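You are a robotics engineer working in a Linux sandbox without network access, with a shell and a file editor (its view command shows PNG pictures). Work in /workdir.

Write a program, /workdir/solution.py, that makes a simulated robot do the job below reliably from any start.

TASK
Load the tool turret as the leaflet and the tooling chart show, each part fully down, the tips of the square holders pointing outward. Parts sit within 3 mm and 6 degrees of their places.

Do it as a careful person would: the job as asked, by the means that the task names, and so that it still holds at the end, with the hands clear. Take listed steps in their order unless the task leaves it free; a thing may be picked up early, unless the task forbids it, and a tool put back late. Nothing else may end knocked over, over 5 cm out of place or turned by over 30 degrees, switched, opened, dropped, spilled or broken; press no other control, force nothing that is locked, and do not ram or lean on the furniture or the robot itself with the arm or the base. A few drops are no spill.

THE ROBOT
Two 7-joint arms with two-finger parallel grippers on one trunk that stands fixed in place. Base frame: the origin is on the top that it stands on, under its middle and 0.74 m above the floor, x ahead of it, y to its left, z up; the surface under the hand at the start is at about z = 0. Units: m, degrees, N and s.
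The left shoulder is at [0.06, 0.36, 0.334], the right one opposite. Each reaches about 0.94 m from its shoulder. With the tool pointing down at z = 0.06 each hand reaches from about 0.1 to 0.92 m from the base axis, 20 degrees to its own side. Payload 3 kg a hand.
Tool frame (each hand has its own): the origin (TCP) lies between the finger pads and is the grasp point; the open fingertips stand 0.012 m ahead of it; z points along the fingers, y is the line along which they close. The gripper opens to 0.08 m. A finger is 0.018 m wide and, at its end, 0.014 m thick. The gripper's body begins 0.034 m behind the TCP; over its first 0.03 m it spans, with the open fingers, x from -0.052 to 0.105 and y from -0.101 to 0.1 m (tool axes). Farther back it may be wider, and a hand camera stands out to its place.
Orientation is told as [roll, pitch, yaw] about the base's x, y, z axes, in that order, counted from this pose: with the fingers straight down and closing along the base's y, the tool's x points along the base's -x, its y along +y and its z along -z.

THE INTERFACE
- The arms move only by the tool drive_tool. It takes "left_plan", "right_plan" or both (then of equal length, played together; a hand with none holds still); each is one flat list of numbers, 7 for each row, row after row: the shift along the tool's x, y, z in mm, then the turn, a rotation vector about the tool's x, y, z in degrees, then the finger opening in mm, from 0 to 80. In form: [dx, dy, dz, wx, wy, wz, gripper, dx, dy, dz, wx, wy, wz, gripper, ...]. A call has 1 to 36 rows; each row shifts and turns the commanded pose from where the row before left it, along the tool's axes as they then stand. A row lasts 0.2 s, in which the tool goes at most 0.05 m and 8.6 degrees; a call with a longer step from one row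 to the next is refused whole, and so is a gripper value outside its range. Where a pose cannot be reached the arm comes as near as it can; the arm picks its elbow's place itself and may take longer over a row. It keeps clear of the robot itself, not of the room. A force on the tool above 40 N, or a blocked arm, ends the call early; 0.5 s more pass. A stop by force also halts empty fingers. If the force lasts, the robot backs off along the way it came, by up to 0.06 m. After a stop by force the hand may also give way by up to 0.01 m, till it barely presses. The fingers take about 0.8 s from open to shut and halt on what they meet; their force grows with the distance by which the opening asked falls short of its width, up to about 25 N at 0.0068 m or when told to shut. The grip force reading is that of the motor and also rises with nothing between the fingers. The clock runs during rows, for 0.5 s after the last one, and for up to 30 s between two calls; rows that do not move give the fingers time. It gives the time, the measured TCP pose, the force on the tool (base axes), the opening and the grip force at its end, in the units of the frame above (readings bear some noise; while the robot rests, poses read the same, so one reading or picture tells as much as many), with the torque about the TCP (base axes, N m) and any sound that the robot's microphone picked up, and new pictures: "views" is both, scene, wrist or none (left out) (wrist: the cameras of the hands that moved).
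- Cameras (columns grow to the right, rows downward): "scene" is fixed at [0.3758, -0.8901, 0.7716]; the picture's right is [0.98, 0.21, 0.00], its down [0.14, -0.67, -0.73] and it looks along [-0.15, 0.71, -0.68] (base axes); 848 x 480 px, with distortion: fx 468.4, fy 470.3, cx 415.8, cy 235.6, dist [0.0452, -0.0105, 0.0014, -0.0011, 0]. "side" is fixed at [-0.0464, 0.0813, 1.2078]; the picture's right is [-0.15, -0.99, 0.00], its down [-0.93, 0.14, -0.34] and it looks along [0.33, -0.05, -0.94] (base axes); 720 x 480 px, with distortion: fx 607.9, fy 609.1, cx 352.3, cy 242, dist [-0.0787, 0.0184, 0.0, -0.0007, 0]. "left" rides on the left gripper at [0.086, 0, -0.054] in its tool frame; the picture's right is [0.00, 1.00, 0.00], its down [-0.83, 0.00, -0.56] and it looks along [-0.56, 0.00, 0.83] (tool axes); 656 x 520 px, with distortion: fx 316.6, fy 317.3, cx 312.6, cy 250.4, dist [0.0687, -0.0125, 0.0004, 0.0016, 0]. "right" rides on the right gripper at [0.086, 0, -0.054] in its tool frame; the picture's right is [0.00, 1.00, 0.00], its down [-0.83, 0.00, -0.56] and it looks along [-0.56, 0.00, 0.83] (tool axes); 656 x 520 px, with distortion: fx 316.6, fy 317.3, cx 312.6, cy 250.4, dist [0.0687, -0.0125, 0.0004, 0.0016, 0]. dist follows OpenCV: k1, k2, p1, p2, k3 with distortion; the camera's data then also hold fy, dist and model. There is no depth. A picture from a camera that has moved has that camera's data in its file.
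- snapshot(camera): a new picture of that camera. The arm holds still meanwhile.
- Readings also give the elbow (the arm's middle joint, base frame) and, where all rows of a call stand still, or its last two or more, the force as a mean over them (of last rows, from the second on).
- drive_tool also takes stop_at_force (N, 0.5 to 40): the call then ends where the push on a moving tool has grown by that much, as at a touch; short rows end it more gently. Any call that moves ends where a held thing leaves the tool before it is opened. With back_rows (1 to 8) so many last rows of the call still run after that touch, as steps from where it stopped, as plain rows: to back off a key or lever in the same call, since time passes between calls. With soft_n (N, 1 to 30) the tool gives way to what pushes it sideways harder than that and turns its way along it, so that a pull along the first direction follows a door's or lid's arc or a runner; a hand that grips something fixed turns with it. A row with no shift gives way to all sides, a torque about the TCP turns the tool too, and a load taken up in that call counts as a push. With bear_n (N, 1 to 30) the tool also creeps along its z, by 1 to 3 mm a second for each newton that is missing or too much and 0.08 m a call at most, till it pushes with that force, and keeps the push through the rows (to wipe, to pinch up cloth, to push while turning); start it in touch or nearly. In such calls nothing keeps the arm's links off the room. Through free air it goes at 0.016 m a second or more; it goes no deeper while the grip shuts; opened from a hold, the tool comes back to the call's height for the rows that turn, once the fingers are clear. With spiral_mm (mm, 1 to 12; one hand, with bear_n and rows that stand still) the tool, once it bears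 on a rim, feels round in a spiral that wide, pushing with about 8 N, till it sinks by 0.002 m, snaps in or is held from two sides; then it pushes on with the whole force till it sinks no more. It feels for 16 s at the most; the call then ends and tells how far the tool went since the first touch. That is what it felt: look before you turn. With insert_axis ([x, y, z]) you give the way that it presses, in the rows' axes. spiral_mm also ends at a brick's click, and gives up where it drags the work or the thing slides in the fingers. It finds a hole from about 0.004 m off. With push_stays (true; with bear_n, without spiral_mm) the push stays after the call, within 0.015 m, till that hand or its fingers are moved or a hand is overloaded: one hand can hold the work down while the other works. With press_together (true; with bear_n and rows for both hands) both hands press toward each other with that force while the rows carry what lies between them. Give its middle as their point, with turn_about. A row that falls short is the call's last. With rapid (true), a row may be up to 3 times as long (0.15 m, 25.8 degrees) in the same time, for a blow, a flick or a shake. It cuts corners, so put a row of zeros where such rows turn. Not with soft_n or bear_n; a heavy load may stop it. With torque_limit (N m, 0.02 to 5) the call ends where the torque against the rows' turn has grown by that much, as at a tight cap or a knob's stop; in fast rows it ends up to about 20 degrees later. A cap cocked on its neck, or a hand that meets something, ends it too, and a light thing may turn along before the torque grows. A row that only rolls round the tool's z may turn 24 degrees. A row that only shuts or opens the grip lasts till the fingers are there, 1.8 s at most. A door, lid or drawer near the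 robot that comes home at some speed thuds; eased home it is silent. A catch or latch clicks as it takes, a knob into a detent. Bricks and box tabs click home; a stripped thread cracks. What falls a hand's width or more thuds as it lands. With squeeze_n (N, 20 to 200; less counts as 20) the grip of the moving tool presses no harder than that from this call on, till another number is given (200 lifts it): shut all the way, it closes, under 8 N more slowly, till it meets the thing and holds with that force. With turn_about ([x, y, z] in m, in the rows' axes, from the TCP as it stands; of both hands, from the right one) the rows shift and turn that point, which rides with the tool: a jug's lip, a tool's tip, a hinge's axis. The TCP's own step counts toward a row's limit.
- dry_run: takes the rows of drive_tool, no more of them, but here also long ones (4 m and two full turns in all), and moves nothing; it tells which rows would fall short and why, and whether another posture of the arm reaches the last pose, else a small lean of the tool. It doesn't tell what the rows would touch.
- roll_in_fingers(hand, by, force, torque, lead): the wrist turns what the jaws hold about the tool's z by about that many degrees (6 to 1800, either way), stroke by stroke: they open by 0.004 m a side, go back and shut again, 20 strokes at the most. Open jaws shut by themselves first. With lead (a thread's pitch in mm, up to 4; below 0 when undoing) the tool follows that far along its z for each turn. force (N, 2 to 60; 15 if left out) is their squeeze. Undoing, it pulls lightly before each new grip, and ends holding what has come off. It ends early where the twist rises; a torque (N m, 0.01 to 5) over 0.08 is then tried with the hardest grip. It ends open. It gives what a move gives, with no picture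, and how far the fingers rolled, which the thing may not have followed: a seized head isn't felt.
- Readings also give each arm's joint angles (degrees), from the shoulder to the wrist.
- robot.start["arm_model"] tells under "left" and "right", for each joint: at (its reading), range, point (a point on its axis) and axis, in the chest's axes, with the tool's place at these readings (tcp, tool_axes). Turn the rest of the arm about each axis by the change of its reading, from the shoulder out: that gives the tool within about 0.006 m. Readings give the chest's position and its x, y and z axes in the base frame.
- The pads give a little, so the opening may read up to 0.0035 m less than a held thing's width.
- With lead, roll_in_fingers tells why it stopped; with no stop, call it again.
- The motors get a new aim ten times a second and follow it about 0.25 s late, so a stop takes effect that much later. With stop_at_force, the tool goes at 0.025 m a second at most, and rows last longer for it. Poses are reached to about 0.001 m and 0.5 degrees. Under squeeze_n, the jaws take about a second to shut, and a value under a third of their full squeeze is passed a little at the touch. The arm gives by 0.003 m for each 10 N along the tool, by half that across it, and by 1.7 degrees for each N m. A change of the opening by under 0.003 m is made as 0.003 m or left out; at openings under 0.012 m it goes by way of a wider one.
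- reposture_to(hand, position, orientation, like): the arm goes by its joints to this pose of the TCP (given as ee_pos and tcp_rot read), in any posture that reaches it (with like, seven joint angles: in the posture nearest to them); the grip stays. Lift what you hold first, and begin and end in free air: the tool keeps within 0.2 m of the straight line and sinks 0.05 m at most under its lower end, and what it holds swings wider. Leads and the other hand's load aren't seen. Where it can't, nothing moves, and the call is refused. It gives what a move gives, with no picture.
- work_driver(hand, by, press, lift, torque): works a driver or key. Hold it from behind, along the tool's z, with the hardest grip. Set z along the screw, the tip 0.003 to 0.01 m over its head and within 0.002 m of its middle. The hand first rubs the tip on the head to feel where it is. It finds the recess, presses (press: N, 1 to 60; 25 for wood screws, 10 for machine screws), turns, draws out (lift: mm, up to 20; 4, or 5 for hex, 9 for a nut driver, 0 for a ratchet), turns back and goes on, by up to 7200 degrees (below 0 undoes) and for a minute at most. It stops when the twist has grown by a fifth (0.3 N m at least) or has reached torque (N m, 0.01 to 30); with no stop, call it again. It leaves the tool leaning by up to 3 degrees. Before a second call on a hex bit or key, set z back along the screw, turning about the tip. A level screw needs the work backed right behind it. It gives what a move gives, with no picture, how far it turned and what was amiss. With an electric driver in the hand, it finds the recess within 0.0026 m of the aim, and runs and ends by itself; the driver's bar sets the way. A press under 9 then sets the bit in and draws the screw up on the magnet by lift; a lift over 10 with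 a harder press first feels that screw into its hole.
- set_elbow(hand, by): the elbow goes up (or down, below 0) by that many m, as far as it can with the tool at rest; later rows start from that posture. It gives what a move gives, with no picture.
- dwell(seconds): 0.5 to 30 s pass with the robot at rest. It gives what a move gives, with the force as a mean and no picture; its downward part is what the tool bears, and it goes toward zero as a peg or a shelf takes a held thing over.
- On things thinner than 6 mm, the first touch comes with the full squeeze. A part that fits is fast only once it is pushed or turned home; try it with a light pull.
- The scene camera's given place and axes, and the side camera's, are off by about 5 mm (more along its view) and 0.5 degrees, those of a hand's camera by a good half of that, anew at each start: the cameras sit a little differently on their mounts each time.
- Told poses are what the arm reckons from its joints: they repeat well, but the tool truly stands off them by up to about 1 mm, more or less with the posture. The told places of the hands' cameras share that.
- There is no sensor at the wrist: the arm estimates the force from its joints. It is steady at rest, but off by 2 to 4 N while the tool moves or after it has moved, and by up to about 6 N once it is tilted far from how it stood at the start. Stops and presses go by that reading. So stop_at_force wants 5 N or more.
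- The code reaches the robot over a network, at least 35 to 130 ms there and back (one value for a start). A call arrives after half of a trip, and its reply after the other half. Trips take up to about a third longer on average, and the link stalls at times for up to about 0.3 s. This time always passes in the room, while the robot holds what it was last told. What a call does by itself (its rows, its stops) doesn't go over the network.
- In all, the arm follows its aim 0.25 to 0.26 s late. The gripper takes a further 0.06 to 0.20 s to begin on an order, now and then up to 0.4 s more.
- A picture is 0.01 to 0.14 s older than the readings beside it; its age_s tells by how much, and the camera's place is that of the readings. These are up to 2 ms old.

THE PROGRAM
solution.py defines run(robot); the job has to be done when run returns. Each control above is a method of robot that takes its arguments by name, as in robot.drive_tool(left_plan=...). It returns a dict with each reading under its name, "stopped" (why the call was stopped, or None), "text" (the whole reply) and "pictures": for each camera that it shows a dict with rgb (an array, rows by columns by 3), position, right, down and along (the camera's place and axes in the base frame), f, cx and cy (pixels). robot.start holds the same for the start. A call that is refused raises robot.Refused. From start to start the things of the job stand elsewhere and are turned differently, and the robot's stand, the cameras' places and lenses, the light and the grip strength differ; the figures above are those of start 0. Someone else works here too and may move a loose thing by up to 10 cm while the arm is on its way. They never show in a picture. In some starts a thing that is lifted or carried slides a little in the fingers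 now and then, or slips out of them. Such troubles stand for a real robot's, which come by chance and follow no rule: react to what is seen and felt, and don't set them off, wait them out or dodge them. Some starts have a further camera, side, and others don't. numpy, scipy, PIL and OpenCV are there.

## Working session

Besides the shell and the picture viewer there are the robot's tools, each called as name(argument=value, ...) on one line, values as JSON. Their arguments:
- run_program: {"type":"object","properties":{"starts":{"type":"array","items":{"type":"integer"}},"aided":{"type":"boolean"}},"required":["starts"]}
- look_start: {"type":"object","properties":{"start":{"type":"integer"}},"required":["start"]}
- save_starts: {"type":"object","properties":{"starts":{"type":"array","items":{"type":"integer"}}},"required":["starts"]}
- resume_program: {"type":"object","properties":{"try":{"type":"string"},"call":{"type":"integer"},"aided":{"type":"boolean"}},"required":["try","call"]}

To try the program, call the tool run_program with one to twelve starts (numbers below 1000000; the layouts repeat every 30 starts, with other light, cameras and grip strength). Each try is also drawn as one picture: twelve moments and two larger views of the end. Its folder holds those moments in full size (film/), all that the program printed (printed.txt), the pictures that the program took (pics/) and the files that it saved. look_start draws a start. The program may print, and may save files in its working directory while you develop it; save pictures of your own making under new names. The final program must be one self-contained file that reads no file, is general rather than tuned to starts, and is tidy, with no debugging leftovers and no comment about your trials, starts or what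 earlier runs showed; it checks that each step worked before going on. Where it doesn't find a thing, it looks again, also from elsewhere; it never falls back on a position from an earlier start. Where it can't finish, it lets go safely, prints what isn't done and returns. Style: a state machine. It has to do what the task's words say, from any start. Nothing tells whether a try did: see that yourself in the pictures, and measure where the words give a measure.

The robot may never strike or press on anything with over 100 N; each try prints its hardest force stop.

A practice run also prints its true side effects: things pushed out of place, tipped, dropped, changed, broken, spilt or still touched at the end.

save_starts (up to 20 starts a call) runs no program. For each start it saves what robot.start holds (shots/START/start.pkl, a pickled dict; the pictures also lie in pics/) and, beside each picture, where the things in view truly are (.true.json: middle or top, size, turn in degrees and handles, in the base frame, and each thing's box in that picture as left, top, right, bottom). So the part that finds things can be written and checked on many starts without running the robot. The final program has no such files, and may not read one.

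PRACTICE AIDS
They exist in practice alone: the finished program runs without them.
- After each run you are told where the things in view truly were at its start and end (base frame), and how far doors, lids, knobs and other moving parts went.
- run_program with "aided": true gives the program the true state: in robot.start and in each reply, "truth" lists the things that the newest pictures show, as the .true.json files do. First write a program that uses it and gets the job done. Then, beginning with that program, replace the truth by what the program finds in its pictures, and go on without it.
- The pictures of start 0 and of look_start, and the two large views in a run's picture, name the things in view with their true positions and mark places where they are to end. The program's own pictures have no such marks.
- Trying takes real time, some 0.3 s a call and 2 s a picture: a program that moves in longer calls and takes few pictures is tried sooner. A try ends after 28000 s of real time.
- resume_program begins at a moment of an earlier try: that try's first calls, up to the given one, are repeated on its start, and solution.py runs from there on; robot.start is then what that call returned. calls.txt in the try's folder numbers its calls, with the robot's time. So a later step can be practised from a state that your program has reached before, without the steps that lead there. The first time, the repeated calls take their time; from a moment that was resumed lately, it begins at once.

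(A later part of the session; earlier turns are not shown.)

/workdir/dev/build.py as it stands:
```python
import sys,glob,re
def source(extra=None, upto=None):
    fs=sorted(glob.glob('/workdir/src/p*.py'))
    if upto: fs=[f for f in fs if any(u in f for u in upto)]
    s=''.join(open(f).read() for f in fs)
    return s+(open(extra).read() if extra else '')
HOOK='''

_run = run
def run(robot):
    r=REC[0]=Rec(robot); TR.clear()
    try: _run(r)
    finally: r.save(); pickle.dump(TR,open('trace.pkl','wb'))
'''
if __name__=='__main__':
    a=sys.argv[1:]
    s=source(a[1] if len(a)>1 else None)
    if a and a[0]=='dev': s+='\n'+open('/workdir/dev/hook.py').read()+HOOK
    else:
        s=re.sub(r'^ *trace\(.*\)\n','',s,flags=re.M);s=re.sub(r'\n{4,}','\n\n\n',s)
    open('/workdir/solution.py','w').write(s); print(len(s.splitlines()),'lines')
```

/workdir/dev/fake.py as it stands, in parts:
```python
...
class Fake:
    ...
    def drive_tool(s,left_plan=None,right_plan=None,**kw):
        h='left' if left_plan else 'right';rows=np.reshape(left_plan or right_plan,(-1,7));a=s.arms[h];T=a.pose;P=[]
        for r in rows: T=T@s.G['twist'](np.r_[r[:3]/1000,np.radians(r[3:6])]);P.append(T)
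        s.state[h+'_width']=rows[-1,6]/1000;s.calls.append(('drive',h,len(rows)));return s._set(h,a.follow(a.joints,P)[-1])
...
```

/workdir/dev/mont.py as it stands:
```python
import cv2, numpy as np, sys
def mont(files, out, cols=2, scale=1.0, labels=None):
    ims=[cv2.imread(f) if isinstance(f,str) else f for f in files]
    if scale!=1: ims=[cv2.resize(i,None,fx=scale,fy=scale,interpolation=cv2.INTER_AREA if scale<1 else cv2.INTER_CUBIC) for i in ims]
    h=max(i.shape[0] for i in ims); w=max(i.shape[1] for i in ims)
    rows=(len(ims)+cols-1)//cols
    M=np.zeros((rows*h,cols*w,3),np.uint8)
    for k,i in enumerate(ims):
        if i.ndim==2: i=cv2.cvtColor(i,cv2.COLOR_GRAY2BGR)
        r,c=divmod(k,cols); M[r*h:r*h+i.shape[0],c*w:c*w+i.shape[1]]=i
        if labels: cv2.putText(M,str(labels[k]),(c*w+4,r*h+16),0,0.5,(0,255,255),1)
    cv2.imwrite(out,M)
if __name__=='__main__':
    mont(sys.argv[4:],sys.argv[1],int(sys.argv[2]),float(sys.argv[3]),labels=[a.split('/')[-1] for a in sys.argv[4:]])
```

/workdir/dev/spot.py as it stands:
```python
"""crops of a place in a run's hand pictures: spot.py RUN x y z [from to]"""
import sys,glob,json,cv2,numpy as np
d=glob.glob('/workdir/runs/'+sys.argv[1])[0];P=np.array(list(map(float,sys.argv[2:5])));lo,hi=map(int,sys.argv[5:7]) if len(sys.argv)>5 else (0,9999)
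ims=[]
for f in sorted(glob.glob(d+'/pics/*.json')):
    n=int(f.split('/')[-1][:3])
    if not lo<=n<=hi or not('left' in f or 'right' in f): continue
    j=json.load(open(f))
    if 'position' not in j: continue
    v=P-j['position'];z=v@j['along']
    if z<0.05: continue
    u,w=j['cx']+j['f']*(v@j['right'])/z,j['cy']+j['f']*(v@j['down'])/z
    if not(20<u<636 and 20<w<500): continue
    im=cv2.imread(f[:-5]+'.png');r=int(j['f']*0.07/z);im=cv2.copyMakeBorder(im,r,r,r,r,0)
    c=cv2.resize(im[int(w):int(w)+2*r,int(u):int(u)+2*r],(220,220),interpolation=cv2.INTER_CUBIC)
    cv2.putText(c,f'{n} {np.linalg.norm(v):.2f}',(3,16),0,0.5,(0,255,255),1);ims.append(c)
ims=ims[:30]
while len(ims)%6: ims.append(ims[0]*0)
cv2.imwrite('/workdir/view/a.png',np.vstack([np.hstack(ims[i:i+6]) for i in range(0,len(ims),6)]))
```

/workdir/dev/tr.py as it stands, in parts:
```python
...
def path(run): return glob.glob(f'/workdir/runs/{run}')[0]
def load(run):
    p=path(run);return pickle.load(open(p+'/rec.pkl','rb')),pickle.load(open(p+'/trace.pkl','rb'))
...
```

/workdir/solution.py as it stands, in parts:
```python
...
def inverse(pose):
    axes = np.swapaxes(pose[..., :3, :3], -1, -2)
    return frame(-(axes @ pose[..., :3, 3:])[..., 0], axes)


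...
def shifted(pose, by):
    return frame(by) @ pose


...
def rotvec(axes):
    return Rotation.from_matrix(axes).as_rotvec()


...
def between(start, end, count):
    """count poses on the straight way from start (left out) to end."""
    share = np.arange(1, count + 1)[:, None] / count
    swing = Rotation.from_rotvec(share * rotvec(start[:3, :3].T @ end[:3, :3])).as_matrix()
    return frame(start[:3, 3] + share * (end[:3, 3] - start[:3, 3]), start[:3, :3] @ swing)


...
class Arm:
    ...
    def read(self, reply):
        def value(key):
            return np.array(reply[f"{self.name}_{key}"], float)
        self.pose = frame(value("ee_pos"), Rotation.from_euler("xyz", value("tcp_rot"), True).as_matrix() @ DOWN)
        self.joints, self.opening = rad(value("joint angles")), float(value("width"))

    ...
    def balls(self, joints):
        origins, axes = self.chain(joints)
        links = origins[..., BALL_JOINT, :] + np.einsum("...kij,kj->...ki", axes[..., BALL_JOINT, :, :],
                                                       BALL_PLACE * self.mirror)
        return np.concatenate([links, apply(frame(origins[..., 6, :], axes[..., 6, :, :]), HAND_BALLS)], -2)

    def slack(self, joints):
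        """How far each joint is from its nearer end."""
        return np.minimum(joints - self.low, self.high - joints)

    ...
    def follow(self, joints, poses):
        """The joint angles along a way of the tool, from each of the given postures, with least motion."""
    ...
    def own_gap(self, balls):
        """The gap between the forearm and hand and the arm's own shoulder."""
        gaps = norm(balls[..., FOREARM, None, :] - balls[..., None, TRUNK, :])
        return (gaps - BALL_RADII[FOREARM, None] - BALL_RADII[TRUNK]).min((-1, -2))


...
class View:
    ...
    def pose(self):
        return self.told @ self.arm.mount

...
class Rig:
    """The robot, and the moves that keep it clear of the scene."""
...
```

```bash
cd /workdir; python dev/build.py dev; cat dev/hook.py; cat dev/eo.py; cat dev/tr.py; sed -n 60,240p runs/033_start242/calls.txt | awk '{printf "%s:%s:%s ", $1,$2,$4} END{print ""}'; cat runs/033_start242/printed.txt; ls runs/033_start244 runs/033_start244/pics | head -30
```

```text
2256 lines
"""Recorder proxy for development runs."""
import pickle, time, numpy as np
class Rec:
    def __init__(s,robot):
        s._r=robot; s.start=robot.start; s.Refused=robot.Refused; s.log=[('start',{},s._slim(robot.start),0,0)]; s.n=0; s.t0=time.time()
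    def _slim(s,r):
        r=dict(r)
        if 'pictures' in r: r['pictures']={c:{k:v for k,v in p.items() if k!='rgb'} for c,p in r['pictures'].items()}
        return r
    def __getattr__(s,name):
        f=getattr(s._r,name)
        def call(**kw):
            t=time.time()
            try: r=f(**kw)
            except s.Refused as e:
                s.log.append((name,kw,str(e),t-s.t0,time.time()-t)); raise
            s.log.append((name,kw,s._slim(r),t-s.t0,time.time()-t)); return r
        return call
    def save(s): pickle.dump(s.log,open('rec.pkl','wb'))

TR=[];REC=[None]
def slim(x):
    n=type(x).__name__
    if n=='Thing': return (x.kind.name,x.pose.copy())
    if n=='Verdict': return np.array(x,float)
    if n=='Scene': return dict(things=[slim(t) for t in x.things],bench=None if x.bench is None else x.bench.kind.vertices)
    if n=='View': return dict(arm=x.arm.name,mount=x.arm.mount.copy(),white=x.arm.white,load=slim(x.arm.load))
    if n=='Plan': return dict(cost=x.cost,arm=x.arm.name,part=slim(x.part),width=x.width,tool=x.pick.tool,hover=x.pick.hover,goal=x.goal,job=x.job and x.job[1])
    if isinstance(x,np.ndarray): return x.copy()
    return x
def trace(*a):
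    TR.append((len(REC[0].log)-1,time.process_time(),*map(slim,a)))
"""plans for lying parts, old and new cost of end-on grips"""
import sys,build
old=sys.argv[1]=='old'
src=build.source()
if old: src=src.replace('for share in (0.85, 0.94)','for share in (0.85,)')
build.source=lambda *a,**k:src
from lk import *
rng=np.random.default_rng(1)
class R0: pass
for run in ('031_start220','031_start221','031_start226','031_start228'):
    r=Run(run)
    for kind,job in ((ROUND,(ROUND,7)),(SLEEVE,(SLEEVE,5)),(STOP,(STOP,7))):
        i=[t[0] for t in r.T if t[2]=='plan' and t[3] and t[3]['part'][0]==kind.name and t[3]['job']==job[1]][0]
        for n in range(3):
            v,sc,arm=r.look(max(k for k in r.snaps if k<=i))
            rig=Rig.__new__(Rig);rig.arms=sc.arms;rig.scene=sc;P=Planner(rig);placed=sc.placed()
            part=[p for p in sc.all(kind) if p not in placed.values()][0]
            while True:
                xy=rng.uniform((0.15,-0.6),(0.5,0.6));part.pose=kind.resting(xy,turn(2,rng.uniform(0,6.28))@kind.rests[1])
                if clearance(sc.without(part),apply(part.pose,kind.surface)[None]+(0,0,0.06))[0]>0.03 and min(t.distance(part.middle[None])[0] for t in sc.without(part))>0.06 and sc.bench.kind.key.sideways(part.middle)<-0.08: break
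            P.assessed=set(sc.things);t=time.time()
            sc.things[:]=[t_ for t_ in sc.things if t_.kind is not kind or t_ is part or t_ in placed.values()]
            p=P.next_carry([job],placed)
            if p and p.width:
                s=(p.pick.tool@CAMERA)[:3,3]-p.part.middle
                print(run[-3:],kind.name[:6],'job' if p.job else 'aside','cost %.1f'%p.cost,'sight %.0f'%np.degrees(angle_between(s,p.part.axis)),'lean %.0f'%(180-TRM.tilt(p.pick.tool)),'t %.0f'%(time.time()-t),flush=True)
            else: print(run[-3:],kind.name[:6],p and 'nudge')
"""Print the trace of a run, with the truth beside it.  tr.py RUN [from to] [-g]"""
import sys,pickle,numpy as np,glob
from scipy.spatial.transform import Rotation as R
np.set_printoptions(precision=2,suppress=True,linewidth=200)
TN={'round holder':'round tool holder','square holder':'square tool holder','red stopper':'blanking stopper','sleeve':'reducing sleeve'}
MID={'round holder':(0,0,.034),'square holder':(.012,0,.0325),'red stopper':(0,0,.022),'sleeve':(0,0,.019),'stock stop':(0,0,.034),'twist drill':(0,0,.058),'reamer':(0,0,.045),'boring bar':(0,0,.046),'holder stand':(0,0,.019),'tool stand':(0,0,.016)}
def path(run): return glob.glob(f'/workdir/runs/{run}')[0]
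def load(run):
    p=path(run);return pickle.load(open(p+'/rec.pkl','rb')),pickle.load(open(p+'/trace.pkl','rb'))
def mid(th): return (th[1]@np.r_[MID[th[0]],1])[:3]
def tilt(P): return np.degrees(np.arccos(np.clip(P[2,2],-1,1)))
def vs(L,i,th):
    j=i
    while j>0 and L[j][0]!='snapshot': j-=1
    T=[t for t in (L[j][2].get('truth') or []) if t['name']==TN.get(th[0],th[0])]
    if not T: return None
    t=min(T,key=lambda t:np.linalg.norm(mid(th)-t['centre']));return (mid(th)-t['centre'])*1000,t['tilt']
def err(L,i,th):
    v=vs(L,i,th)
    return '' if v is None else f'err{np.round(v[0],1)} tilt {tilt(th[1]):.1f}/{v[1]}'
if __name__=='__main__':
    a=[x for x in sys.argv[1:] if x[0]!='-'];L,T=load(a[0]);lo,hi=(int(a[1]),int(a[2])) if len(a)>2 else (0,1e9)
    last=lo
    for i,cpu,tag,*x in T:
        if not lo<=i<=hi: continue
        for k in range(last+1,i+1):
            r=L[k][2]
            if isinstance(r,str): 'found no way' in r or print(k,'REFUSED',L[k][0],r[:150])
            elif r.get('stopped'): ('changed by as much' in r['stopped'] or 'it sank' in r['stopped']) or print(k,'STOP',r['stopped'][:90])
        last=i
        if tag=='state':
            if x[0] in('REVIEW','INSPECT','LET_GO','DROPPED','GIVEUP','NUDGE') or '-s' in sys.argv: print(i,f'--{x[0]} cpu {cpu:.0f} real {L[i][3]:.0f}')
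        elif tag=='trouble': print(i,'!! TROUBLE',x[1] if x[0] in('Trouble','NoWay') else x[2][-900:])
        elif tag=='plan':
            p=x[0];print(i,'== PLAN',p and f"{p['part'][0]} {np.round(mid(p['part'])*1000)} tilt {tilt(p['part'][1]):.0f} {p['arm']} lean {180-tilt(p['tool']):.0f} cost {p['cost']:.1f} job {p['job']} q {np.round(np.degrees(p['hover'])).astype(int)}")
        elif tag=='confirm' and ('-c' in sys.argv or x[1][2]<0.6 or x[1][3]<0.33): print(i,'confirm',x[0][0],x[1][1:],'moved',np.round((x[0][1]-x[2])[:3,3]*1000,1),err(L,i,x[0]))
        elif tag=='measure' and '-q' not in sys.argv: print(i,'measure',x[1][1:],'d',np.round((mid(x[0])-mid((x[0][0],x[2])))*1000,1),'rot %.1f'%np.degrees(np.linalg.norm(R.from_matrix(x[0][1][:3,:3]@x[2][:3,:3].T).as_rotvec())),err(L,i,x[0]))
        elif tag=='register' and '-r' in sys.argv: print(i,'register',np.round(x[0]*1000,1),round(x[1],2))
        elif tag=='glance' and (x[1][2]<0.5 or '-g' in sys.argv): print(i,'glance',x[0][0],x[1][1:],err(L,i,x[0]))
        elif tag=='flange' and ('-q' not in sys.argv or abs(x[1]-0.0005)>0.0003): print(i,'flange %.2f'%(x[1]*1000),err(L,i,x[0]))
        elif tag=='grip' and '-q' not in sys.argv: print(i,'grip',x[1],x[2])
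        elif tag in('lower','spiral') and ('-q' not in sys.argv or x[1]>0.0012): print(i,tag,'short %.1f'%(x[1]*1000),x[2],(x[0] or '')[31:50])
        elif tag in('lead','socket','settle') and '-l' in sys.argv: print(i,tag,x[0][0],np.round(mid(x[0])*1000) if x[0][0] in MID else '',round(tilt(x[0][1])),*[v[1:] for v in x[1:]])
    print('calls',len(L),'cpu %.0f real %.0f'%(T[-1][1],L[-1][3]))
60:124.9:snapshot 61:126.8:drive_tool 62:128.4:drive_tool 63:128.5:snapshot 64:131.6:reposture_to 65:133.8:reposture_to 66:135.0:reposture_to 67:135.0:snapshot 68:137.8:drive_tool 69:144.6:drive_tool 70:146.5:drive_tool 71:148.1:drive_tool 72:148.1:snapshot 73:152.5:drive_tool 74:153.8:reposture_to 75:153.9:snapshot 76:154.9:drive_tool 77:158.7:drive_tool 78:158.8:snapshot 79:160.2:drive_tool 80:162.0:drive_tool 81:162.1:snapshot 82:164.7:reposture_to 83:167.7:reposture_to 84:167.8:snapshot 85:170.6:reposture_to 86:170.7:snapshot 87:173.6:reposture_to 88:173.7:snapshot 89:177.2:reposture_to 90:177.3:snapshot 91:179.2:reposture_to 92:179.3:snapshot 93:181.8:reposture_to 94:181.9:snapshot 95:184.8:reposture_to 96:184.9:snapshot 97:187.2:reposture_to 98:187.3:snapshot 99:190.4:reposture_to 100:190.5:snapshot 101:192.4:reposture_to 102:192.5:snapshot 103:195.5:reposture_to 104:195.6:snapshot 105:198.3:reposture_to 106:200.3:reposture_to 107:202.4:reposture_to 108:202.4:snapshot 109:204.8:reposture_to 110:204.9:snapshot 111:207.2:reposture_to 112:207.3:snapshot 113:209.3:reposture_to 114:209.4:snapshot 115:211.3:reposture_to 116:211.4:snapshot 117:214.0:reposture_to 118:214.0:snapshot 119:216.8:reposture_to 120:216.9:snapshot 121:219.6:reposture_to 122:219.7:snapshot 123:246.3:reposture_to 124:248.5:reposture_to 125:248.6:snapshot 126:251.5:reposture_to 127:251.6:snapshot 128:253.9:reposture_to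 129:254.0:snapshot 130:260.1:reposture_to 131:260.2:snapshot 132:262.0:reposture_to 133:262.1:snapshot 134:265.5:reposture_to 135:265.6:snapshot 136:273.1:reposture_to 137:275.6:reposture_to 138:275.7:snapshot 139:277.5:reposture_to 140:277.6:snapshot 141:279.8:reposture_to 142:281.9:reposture_to 143:282.0:snapshot 144:291.1:reposture_to 145:293.9:reposture_to 146:295.3:drive_tool 147:298.2:reposture_to 148:300.3:reposture_to 149:300.4:snapshot 150:301.3:drive_tool 151:305.1:drive_tool 152:305.2:snapshot 153:307.4:drive_tool 154:309.0:drive_tool 155:309.1:snapshot 156:312.2:reposture_to 157:312.3:snapshot 158:313.3:drive_tool 159:315.9:drive_tool 160:315.9:snapshot 161:316.9:drive_tool 162:318.9:drive_tool 163:320.2:drive_tool 164:323.6:drive_tool 165:324.6:drive_tool 166:324.7:snapshot 167:326.6:drive_tool 168:328.4:drive_tool 169:328.4:snapshot 170:336.9:reposture_to 171:339.2:reposture_to 172:341.6:reposture_to 173:343.9:reposture_to 174:345.6:reposture_to 175:346.8:drive_tool 176:349.4:reposture_to 177:349.4:snapshot 178:351.1:drive_tool 179:354.9:drive_tool 180:355.0:snapshot 181:356.2:drive_tool 182:358.0:drive_tool 183:358.1:snapshot 184:360.4:reposture_to 185:361.3:reposture_to 186:361.4:snapshot 187:362.4:drive_tool 188:364.9:drive_tool 189:365.0:snapshot 190:366.0:drive_tool 191:369.5:drive_tool 192:370.5:drive_tool 193:372.1:drive_tool 194:372.2:snapshot 195:376.8:drive_tool 196:379.7:reposture_to 197:381.3:reposture_to 198:382.8:reposture_to 199:384.4:reposture_to 200:387.2:drive_tool 201:389.1:reposture_to 202:391.5:reposture_to 203:393.6:reposture_to 204:395.1:reposture_to 205:397.6:drive_tool 206:399.9:reposture_to 207:402.4:reposture_to 208:404.6:reposture_to 209:406.1:reposture_to 210:408.5:drive_tool 211:410.6:reposture_to 212:413.0:reposture_to 213:415.3:reposture_to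 214:416.7:reposture_to 215:419.5:drive_tool 216:421.7:reposture_to 217:424.2:reposture_to 218:426.4:reposture_to 219:428.0:reposture_to 220:430.7:drive_tool 221:433.4:reposture_to 222:435.9:reposture_to 223:438.0:reposture_to 224:439.5:reposture_to 225:442.2:drive_tool 226:445.2:reposture_to 227:447.7:reposture_to 228:449.9:reposture_to 229:451.5:reposture_to 230:454.2:drive_tool 231:458.5:drive_tool 232:460.3:reposture_to 233:460.4:snapshot 234:461.4:drive_tool 235:465.6:drive_tool 236:465.7:snapshot 237:467.1:drive_tool 238:468.9:drive_tool 239:468.9:snapshot 240:470.9:reposture_to 
carry: the left arm was stopped (stopped (left hand): the held thing left the tool; the commanded pose is now the measured one)
lower: the square holder stops 6 mm short
Not done: square holder in station 6, round holder in station 2, round holder in station 4, round holder in station 5, round holder in station 7, sleeve in station 2, sleeve in station 5, stock stop in station 7, boring bar in station 4, reamer in station 5, twist drill in station 2
runs/033_start244:
calls.txt
film
film.png
pics
printed.txt
solution.py

runs/033_start244/pics:
000_left.json
000_left.png
000_right.json
000_right.png
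000_scene.json
000_scene.png
000_side.json
000_side.png
009_left.json
009_left.png
011_left.json
011_left.png
013_left.json
013_left.png
016_left.json
016_left.png
018_left.json
018_left.png
021_left.json
021_left.png
023_left.json
```

resume_program(try="runs/033_start244", call=325, aided=true)

```text
start 244: the program ran to its end; ended at 1148 s after 357 calls; force stops 0; side effects: none; picture: runs/034_start244/film.png
truly, at the start (base frame, m): round tool holder middle [0.194, 0.14, 0.034], turned -76.0 degrees; round tool holder middle [0.556, 0.282, 0.034], turned -115.0 degrees; round tool holder middle [0.12, -0.217, 0.034], turned 74.0 degrees; round tool holder middle [0.205, -0.066, 0.034], turned -19.0 degrees; square tool holder middle [0.242, 0.47, 0.033], turned -67.0 degrees; square tool holder middle [0.13, -0.072, 0.033], turned 173.0 degrees; blanking stopper middle [0.438, 0.391, 0.022], turned 75.0 degrees; blanking stopper middle [0.288, -0.492, 0.022], turned 87.0 degrees; reducing sleeve middle [0.213, 0.382, 0.02], turned -18.0 degrees; reducing sleeve middle [0.388, -0.483, 0.019], turned 135.0 degrees; twist drill middle [0.307, 0.391, 0.062], turned -90.0 degrees; reamer middle [0.326, -0.398, 0.049], turned -89.0 degrees; boring bar middle [0.362, 0.39, 0.05], turned -90.0 degrees; stock stop middle [0.237, -0.129, 0.034], turned -174.0 degrees; leaflet middle [0.625, 0.003, 0.133], turned -91.0 degrees; tool stand middle [0.307, 0.391, 0.016], turned -90.0 degrees
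truly, at the end (base frame, m): round tool holder middle [0.426, 0.0, 0.058], turned -164.0 degrees; round tool holder middle [0.401, -0.06, 0.058], turned -128.0 degrees; round tool holder middle [0.279, -0.061, 0.058], turned 71.0 degrees; round tool holder middle [0.34, 0.086, 0.058], turned 72.0 degrees; square tool holder middle [0.241, 0.0, 0.057], turned -180.0 degrees; square tool holder middle [0.409, 0.069, 0.057], turned 46.0 degrees; blanking stopper middle [0.34, -0.085, 0.058], turned -59.0 degrees; blanking stopper middle [0.279, 0.061, 0.058], turned -108.0 degrees; reducing sleeve middle [0.425, 0.0, 0.085], turned 39.0 degrees; reducing sleeve middle [0.28, -0.061, 0.085], turned 144.0 degrees; twist drill middle [0.28, -0.061, 0.122], turned -114.0 degrees; reamer middle [0.425, 0.0, 0.109], turned -122.0 degrees; boring bar middle [0.401, -0.06, 0.11], turned -81.0 degrees; stock stop middle [0.34, 0.086, 0.098], turned 65.0 degrees
The turret is loaded.
```

```bash
cd /workdir/dev; export OMP_NUM_THREADS=1 OPENBLAS_NUM_THREADS=1; python tr.py 034_start244 -q | head -60; cat lk.py; cat ../runs/033_start244/pics/*left.json | tail -c 700; ls ../runs/033_start244/pics | tail -70 | head -20
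```

```text
53 --REVIEW cpu 27 real 71
101 == PLAN stock stop [ 237. -129.   34.] tilt 0 left lean 0 cost 1.9 job None q [ 52  15  18 133  -8  33 -12]
124 == PLAN sleeve [281. -60.  85.] tilt 7 left lean 7 cost 1.5 job None q [ 62   2   2 142 -13  37   7]
139 lower short 1.4 [0. 0. 0.] 
142 == PLAN None
142 --REVIEW cpu 50 real 191
176 == PLAN sleeve [459. 279.  19.] tilt 0 left lean 0 cost 1.9 job 2 q [  9   2   2 155   0  23  -3]
197 == PLAN sleeve [212. 382.  21.] tilt 9 right lean 22 cost 7.4 job 5 q [ 30  75  68  79 -54  56 -60]
235 == PLAN stock stop [542. 422.  34.] tilt 0 left lean 0 cost 1.6 job 7 q [-16  10   9 140  -3  30   9]
258 == PLAN boring bar [361. 391.  50.] tilt 0 left lean 15 cost 2.0 job 4 q [ -9 -14   2 163   4  46   6]
279 == PLAN reamer [ 325. -398.   49.] tilt 0 left lean 15 cost 2.2 job 5 q [ 43  68  48  57 -33  62 -54]
303 == PLAN twist drill [307. 391.  62.] tilt 0 left lean 30 cost 2.7 job 2 q [ -14  -17    8  161    0   65 -185]
306 == PLAN twist drill [302. 391.  62.] tilt 0 left lean 30 cost 2.6 job 2 q [  -3  -18   -3  162   -4   66 -183]
328 --REVIEW cpu 81 real 444
337 --INSPECT cpu 83 real 453
355 --LET_GO cpu 87 real 473
calls 358 cpu 87 real 480
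"""Rebuild the looks of a recorded run."""
import sys,time,os,glob,pickle;sys.path.insert(0,'/workdir/dev')
from build import source
from mont import mont
import tr as TRM
TRACE=[]
def trace(*a): TRACE.append(a)
exec(compile(source(),'sol','exec'))
np.set_printoptions(precision=2,suppress=True,linewidth=190)
KINDS={k.name:k for k in [*PARTS,*FURNITURE,MAST,FOOT]}
class Run:
    def __init__(s,run):
        s.p=TRM.path(run);s.L,s.T=TRM.load(run)
        files=[f for f in sorted(glob.glob(s.p+'/pics/*.png'),key=lambda f:int(os.path.basename(f).split('_')[0])) if not os.path.basename(f).startswith('000_')]
        idx=[i for i,l in enumerate(s.L) if l[0]=='snapshot'];s.files=dict(zip(idx[::-1],files[::-1]));s.snaps={t[0]:t for t in s.T if t[2]=='snap'}
    def look(s,i,arms=None,reach=None):
        _,_,_,v,scn,*rr=s.snaps[i];j=i;reach=reach or (rr[0] if rr else 0.13 if v['load'] else np.inf)
        while s.L[j][0]=='snapshot' or isinstance(s.L[j][2],str): j-=1
        own=arms is None
        arms=arms or [Arm(h,s.L[0][2]) for h in('left','right')]
        for a in arms: a.read(s.L[j][2])
        k=int(v['arm']=='right');arm=arms[k]
        if own: arm.mount=v['mount'];arm.white=v['white']
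        arm.load=v['load'] and Thing(KINDS[v['load'][0]],v['load'][1])
        p=dict(s.L[i][2]['pictures'][arm.name]);p['rgb']=cv2.imread(s.files[i])[:,:,::-1].copy()
        view=View(arm,arms[1-k],p,reach)
        if arm.white is not None: view.develop()
        sc=Scene(arms);sc.things[:]=[Thing(KINDS[n],P) for n,P in scn['things'] if n in KINDS];sc.things+=[Thing(prop(t.kind),t.pose) for t in sc.all(*BOARDS)]
        if scn['bench'] is not None:
            lo,hi=scn['bench'].min(0),scn['bench'].max(0);sc.bench=Thing(Kind('bench',[box(lo[0],hi[0],lo[1],hi[1],-0.001,0,'bench')]));sc.things.append(Thing(Kind('wall',[box(hi[0]+0.015,1,lo[1],hi[1],0,0.9)])))
        view.truth=s.L[i][2].get('truth') or []
        return view,sc,arm
def draw(view,things,z=1,crop=None,dots=True,others=None):
    im=np.ascontiguousarray(cv2.resize(view.rgb[:,:,::-1],None,fx=z,fy=z,interpolation=cv2.INTER_CUBIC));m=cv2.resize(view.open*1,None,fx=z,fy=z,interpolation=0)==0;im[m]=im[m]*0.7
    for t in things if dots else []:
        p,n,c=view.outline(t,others or things)
        for u,v in ((view.project(apply(t.pose,p))+0.5)*z).astype(int): im[v,u]=(0,255,0) if t.kind in PARTS else (255,0,255)
    if crop: x,y,w,h=(int(c*z) for c in crop);im=im[y:y+h,x:x+w]
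    return im
if __name__=='__main__':
    r=Run(sys.argv[1]);ims=[]
    full='-f' in sys.argv
    for i in [int(x) for x in sys.argv[2:] if x[0]!='-']:
        v,sc,arm=r.look(i);th=sc.things+([Thing(arm.load.kind,v.tool@arm.load.pose)] if arm.load else [])
        ims.append(draw(v,th) if full else draw(v,th,2,(215,200,200,290)))
    mont(ims,'/workdir/view/a.png',3 if full else 4)
 -0.7511], "f": 316.6, "cx": 312.6, "cy": 250.4, "fy": 317.3, "dist": [0.0687, -0.0125, 0.0004, 0.0016, 0], "model": "radial", "age_s": 0.049}{"position": [0.2835, 0.4379, 0.0903], "right": [0.5591, -0.8243, 0.0894], "down": [-0.657, -0.3746, 0.6542], "along": [-0.5057, -0.4245, -0.7511], "f": 316.6, "cx": 312.6, "cy": 250.4, "fy": 317.3, "dist": [0.0687, -0.0125, 0.0004, 0.0016, 0], "model": "radial", "age_s": 0.036}{"position": [0.2835, 0.4379, 0.0903], "right": [0.5591, -0.8243, 0.0894], "down": [-0.657, -0.3746, 0.6542], "along": [-0.5057, -0.4245, -0.7511], "f": 316.6, "cx": 312.6, "cy": 250.4, "fy": 317.3, "dist": [0.0687, -0.0125, 0.0004, 0.0016, 0], "model": "radial", "age_s": 0.024}344_right.json
344_right.png
346_right.json
346_right.png
349_right.json
349_right.png
354_right.json
354_right.png
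381_left.json
381_left.png
384_left.json
384_left.png
387_left.json
387_left.png
390_left.json
390_left.png
392_left.json
392_left.png
395_left.json
395_left.png
```

```bash
cd /workdir/dev; python spot.py 033_start242 0.45 0.45 0.02 60 200; ls ../runs/033_start242/pics | grep png | tr '\n' ' ' | cut -c1-1500
```

```text
000_left.png 000_right.png 000_scene.png 000_side.png 005_left.png 007_left.png 010_left.png 012_left.png 014_left.png 017_left.png 019_left.png 022_left.png 027_right.png 029_right.png 031_right.png 034_right.png 036_right.png 038_right.png 041_right.png 043_right.png 047_right.png 049_right.png 052_right.png 060_left.png 063_left.png 065_left.png 069_left.png 072_left.png 076_left.png 081_left.png 087_left.png 091_left.png 094_left.png 098_left.png 101_left.png 104_left.png 106_left.png 108_left.png 110_left.png 113_left.png 115_left.png 117_left.png 119_left.png 122_left.png 124_left.png 128_right.png 131_right.png 133_right.png 135_right.png 137_right.png 139_right.png 142_right.png 144_right.png 148_right.png 150_right.png 152_right.png 155_right.png 157_right.png 159_right.png 163_right.png 165_right.png 168_right.png 175_left.png 178_left.png 182_left.png 184_left.png 187_left.png 194_left.png 197_left.png 206_right.png 209_right.png 212_right.png 216_right.png 219_right.png 224_right.png 274_right.png 277_right.png 281_right.png 286_right.png 289_right.png 298_right.png 300_right.png 303_right.png 308_right.png 313_left.png 316_left.png 318_left.png 320_left.png 322_left.png 324_left.png 326_left.png 328_left.png 332_right.png 334_right.png 336_right.png 339_right.png 341_right.png 343_right.png 345_right.png 347_right.png 352_left.png 354_left.png 356_left.png 358_left.png 360_left.png 362_left.png 364_left.png 366_left.png 370_right.png 373_right.png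 375_right.png 3
```

View /workdir/runs/033_start242/film.png

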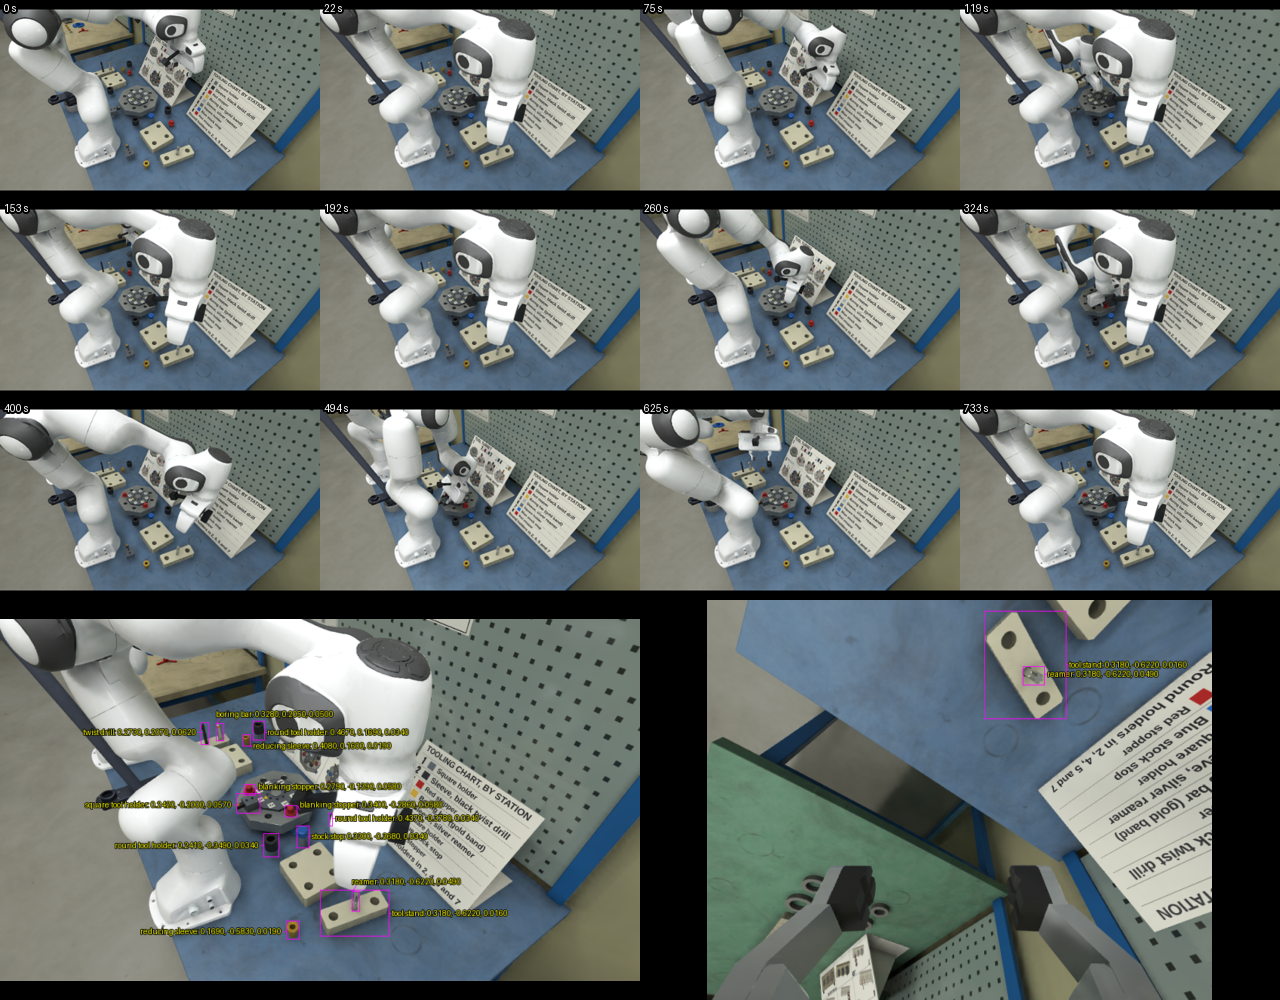

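```bash
cd /workdir/dev; python - <<'E'
import json,cv2,numpy as np
d='/workdir/runs/033_start242/pics/'
ims=[]
for n in ('076','081','087','091','094','098','101','104','175'):
    j=json.load(open(d+n+'_left.json'));print(n,j['position'],j['along'])
    im=cv2.imread(d+n+'_left.png');cv2.putText(im,n,(5,25),0,0.8,(0,255,255),2);ims.append(cv2.resize(im,None,fx=0.7,fy=0.7))
cv2.imwrite('/workdir/view/a.png',np.vstack([np.hstack(ims[i:i+3]) for i in (0,3,6)]))
E
ls /workdir/shots | head -50 | tr '\n' ' '; python - <<'E'
import json,glob
for f in glob.glob('/workdir/shots/2/pics/*side*.true.json')+glob.glob('/workdir/shots/2/pics/*scene*.true.json'):
    print(f)
    for t in json.load(open(f)) if isinstance(json.load(open(f)),list) else json.load(open(f)).get('things',[]): print('  ',t.get('name'),t.get('centre') or t.get('middle'))
E
```

```text
076 [0.1114, -0.1999, 0.2013] [0.3286, -0.0476, -0.9433]
081 [0.4803, 0.2998, 0.2014] [0.3285, 0.0011, -0.9445]
087 [0.4791, 0.3006, 0.2006] [0.3292, 0.0011, -0.9443]
091 [0.4533, 0.2998, 0.1809] [0.5633, 0.0027, -0.8262]
094 [0.4522, 0.3012, 0.1061] [0.5615, 0.0027, -0.8275]
098 [0.4522, 0.3011, 0.181] [0.5617, 0.0025, -0.8273]
101 [0.547, 0.4492, 0.2368] [-0.0207, -0.5337, -0.8454]
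104 [0.3966, 0.3325, 0.2381] [0.5168, -0.1112, -0.8489]
175 [0.4957, 0.1578, 0.1693] [-0.4273, -0.3636, -0.8277]
0 1 10 11 12 13 14 15 16 17 18 19 2 20 21 22 23 24 25 26 27 28 29 3 4 5 6 7 8 9 /workdir/shots/2/pics/000_side.true.json
   round tool holder [0.467, 0.169, 0.034]
   round tool holder [0.225, -0.036, 0.034]
   round tool holder [0.241, -0.349, 0.034]
   round tool holder [0.437, -0.378, 0.034]
   square tool holder [0.182, -0.21, 0.033]
   square tool holder [0.129, -0.489, 0.033]
   blanking stopper [0.431, 0.101, 0.022]
   blanking stopper [0.41, -0.45, 0.022]
   reducing sleeve [0.408, 0.16, 0.019]
   reducing sleeve [0.169, -0.583, 0.019]
   twist drill [0.273, 0.207, 0.062]
   reamer [0.318, -0.622, 0.049]
   boring bar [0.328, 0.205, 0.05]
   stock stop [0.33, -0.368, 0.034]
   leaflet [0.595, -0.124, 0.133]
   holder stand [0.295, -0.475, 0.019]
/workdir/shots/2/pics/000_scene.true.json
   round tool holder [0.467, 0.169, 0.034]
   round tool holder [0.225, -0.036, 0.034]
   round tool holder [0.241, -0.349, 0.034]
   round tool holder [0.437, -0.378, 0.034]
   square tool holder [0.182, -0.21, 0.033]
   square tool holder [0.129, -0.489, 0.033]
   blanking stopper [0.431, 0.101, 0.022]
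   blanking stopper [0.41, -0.45, 0.022]
   reducing sleeve [0.408, 0.16, 0.019]
   reducing sleeve [0.169, -0.583, 0.019]
   twist drill [0.273, 0.207, 0.062]
   reamer [0.318, -0.622, 0.049]
   boring bar [0.328, 0.205, 0.05]
   stock stop [0.33, -0.368, 0.034]
   leaflet [0.595, -0.124, 0.133]
   holder stand [0.295, -0.475, 0.019]
```

View /workdir/view/a.png

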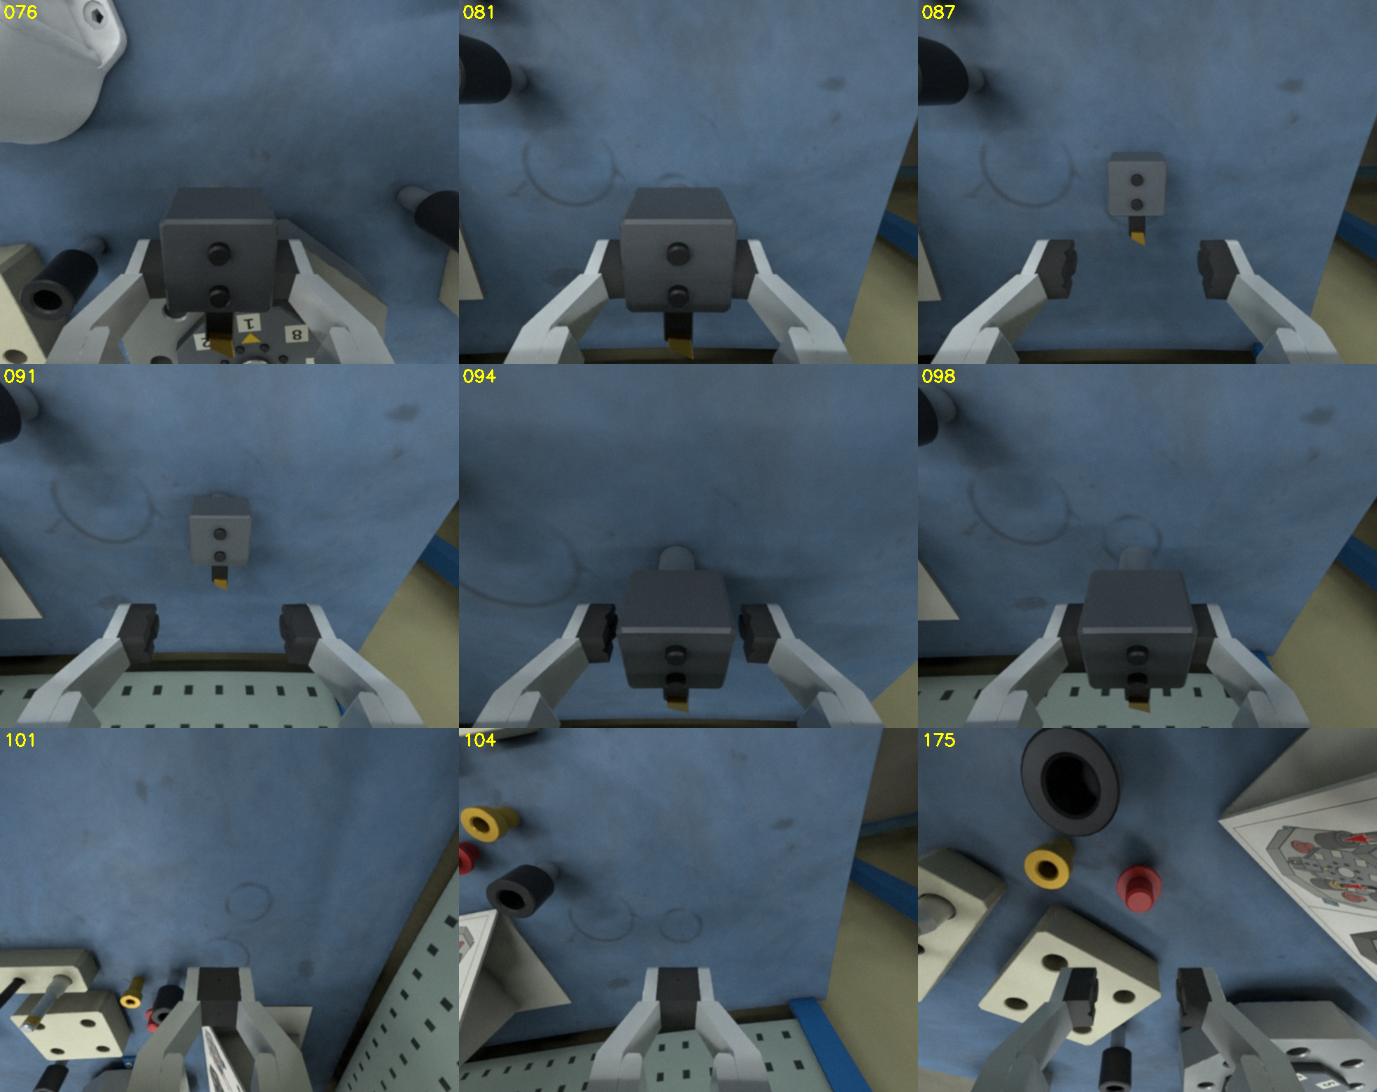

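```bash
cd /workdir/dev; export OMP_NUM_THREADS=1; python - <<'E'
import json,cv2,numpy as np,glob
d='/workdir/runs/033_start244/pics/'
ims=[]
fs=[f for f in sorted(glob.glob(d+'*_left.json')) if int(f.split('/')[-1][:3])>=375]
for f in fs[:10]:
    j=json.load(open(f));print(f[-13:],j['position'],j['along'],j['right'])
for f in fs[:6]:
    im=cv2.imread(f[:-5]+'.png');cv2.putText(im,f[-13:-10],(5,25),0,0.8,(0,255,255),2);ims.append(cv2.resize(im,None,fx=0.6,fy=0.6))
fl=sorted(glob.glob('/workdir/runs/033_start244/film/*'));print(fl)
cv2.imwrite('/workdir/view/a.png',np.vstack([np.hstack(ims[i:i+3]) for i in (0,3)]))
E
tail -12 ../runs/033_start244/calls.txt
```

```text
381_left.json [0.2786, 0.4425, 0.1627] [-0.4772, -0.4621, -0.7474] [0.6162, -0.7824, 0.0903]
384_left.json [0.2835, 0.4379, 0.0883] [-0.506, -0.4245, -0.7508] [0.5591, -0.8243, 0.0893]
387_left.json [0.2834, 0.4378, 0.0884] [-0.5061, -0.4244, -0.7508] [0.5592, -0.8243, 0.089]
390_left.json [0.2835, 0.4379, 0.0903] [-0.5057, -0.4244, -0.7511] [0.559, -0.8243, 0.0894]
392_left.json [0.2835, 0.4379, 0.0903] [-0.5057, -0.4245, -0.7511] [0.5591, -0.8243, 0.0894]
395_left.json [0.2835, 0.4379, 0.0903] [-0.5057, -0.4245, -0.7511] [0.5591, -0.8243, 0.0894]
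397_left.json [0.2835, 0.4379, 0.0903] [-0.5057, -0.4245, -0.7511] [0.5591, -0.8243, 0.0894]
400_left.json [0.2835, 0.4379, 0.0903] [-0.5057, -0.4245, -0.7511] [0.5591, -0.8243, 0.0894]
402_left.json [0.2835, 0.4379, 0.0903] [-0.5057, -0.4245, -0.7511] [0.559, -0.8243, 0.0894]
405_left.json [0.2835, 0.4379, 0.0903] [-0.5057, -0.4245, -0.7511] [0.5591, -0.8243, 0.0894]
['/workdir/runs/033_start244/film/00_0s.png', '/workdir/runs/033_start244/film/01_34s.png', '/workdir/runs/033_start244/film/02_87s.png', '/workdir/runs/033_start244/film/03_138s.png', '/workdir/runs/033_start244/film/04_180s.png', '/workdir/runs/033_start244/film/05_264s.png', '/workdir/runs/033_start244/film/06_329s.png', '/workdir/runs/033_start244/film/07_457s.png', '/workdir/runs/033_start244/film/08_569s.png', '/workdir/runs/033_start244/film/09_877s.png', '/workdir/runs/033_start244/film/10_1067s.png', '/workdir/runs/033_start244/film/11_1244s.png']
388 1176.4 s drive_tool
389 1176.4 s snapshot
390 1192.1 s drive_tool
391 1192.2 s snapshot
392 1209.0 s drive_tool
393 1209.1 s snapshot
394 1225.5 s drive_tool
395 1225.5 s snapshot
396 1241.2 s drive_tool
397 1242.2 s drive_tool
398 1243.2 s drive_tool
399 1244.0 s drive_tool
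```

View /workdir/view/a.png

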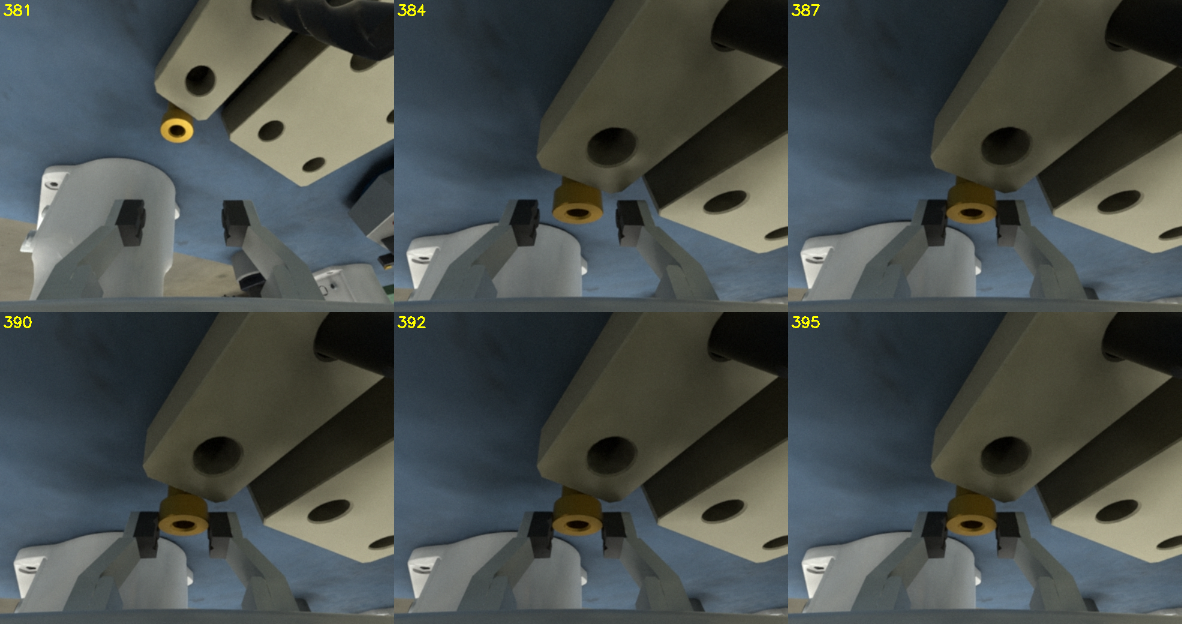

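```bash
cd /workdir; python - <<'E'
import sys;sys.path.insert(0,'dev')
from build import source
s=source()+'''

def trace(*a): pass
def run(robot):
    np.set_printoptions(precision=3,suppress=True,linewidth=200)
    st=dict(robot.start)
    print(sorted(st))
    import pickle
    if "arm_model" not in st: print("no model"); return
    rig=Rig(robot);arm=rig.arms[0];arm.asked=0
    print(np.degrees(arm.joints),arm.pose)
    b=arm.balls(arm.joints);print('own',arm.own_gap(b),np.degrees(arm.slack(arm.joints)))
    poses = between(arm.pose, shifted(arm.pose, 0.075 * Z), 8)
    way = arm.follow(arm.joints, poses)
    print(np.degrees(way));print(arm.own_gap(arm.balls(way)))
    def rows(goal,count):
        way = np.concatenate([arm.pose[None], between(arm.pose, goal, count)])
        steps = inverse(way[:-1]) @ way[1:]
        return np.c_[steps[:, :3, 3] * 1000, np.degrees(rotvec(steps[:, :3, :3])), np.full(count, arm.asked * 1000)].ravel().tolist()
    r=robot.dry_run(left_plan=rows(poses[-1],6));print(r['text'][:900])
    r=robot.drive_tool(left_plan=rows(poses[-1],6));print(r['text'][:1500]);arm.read(r)
    for d in ((0.01,0,0),(0,0.01,0),(0.01,0,0.02),(0.03,0,0.075),(0,0,0.01)):
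        r=robot.dry_run(left_plan=rows(shifted(arm.pose,np.array(d)),6));print(d,r['text'][:400])
'''
open('solution.py','w').write(s)
E
```

```text
(no output)
```

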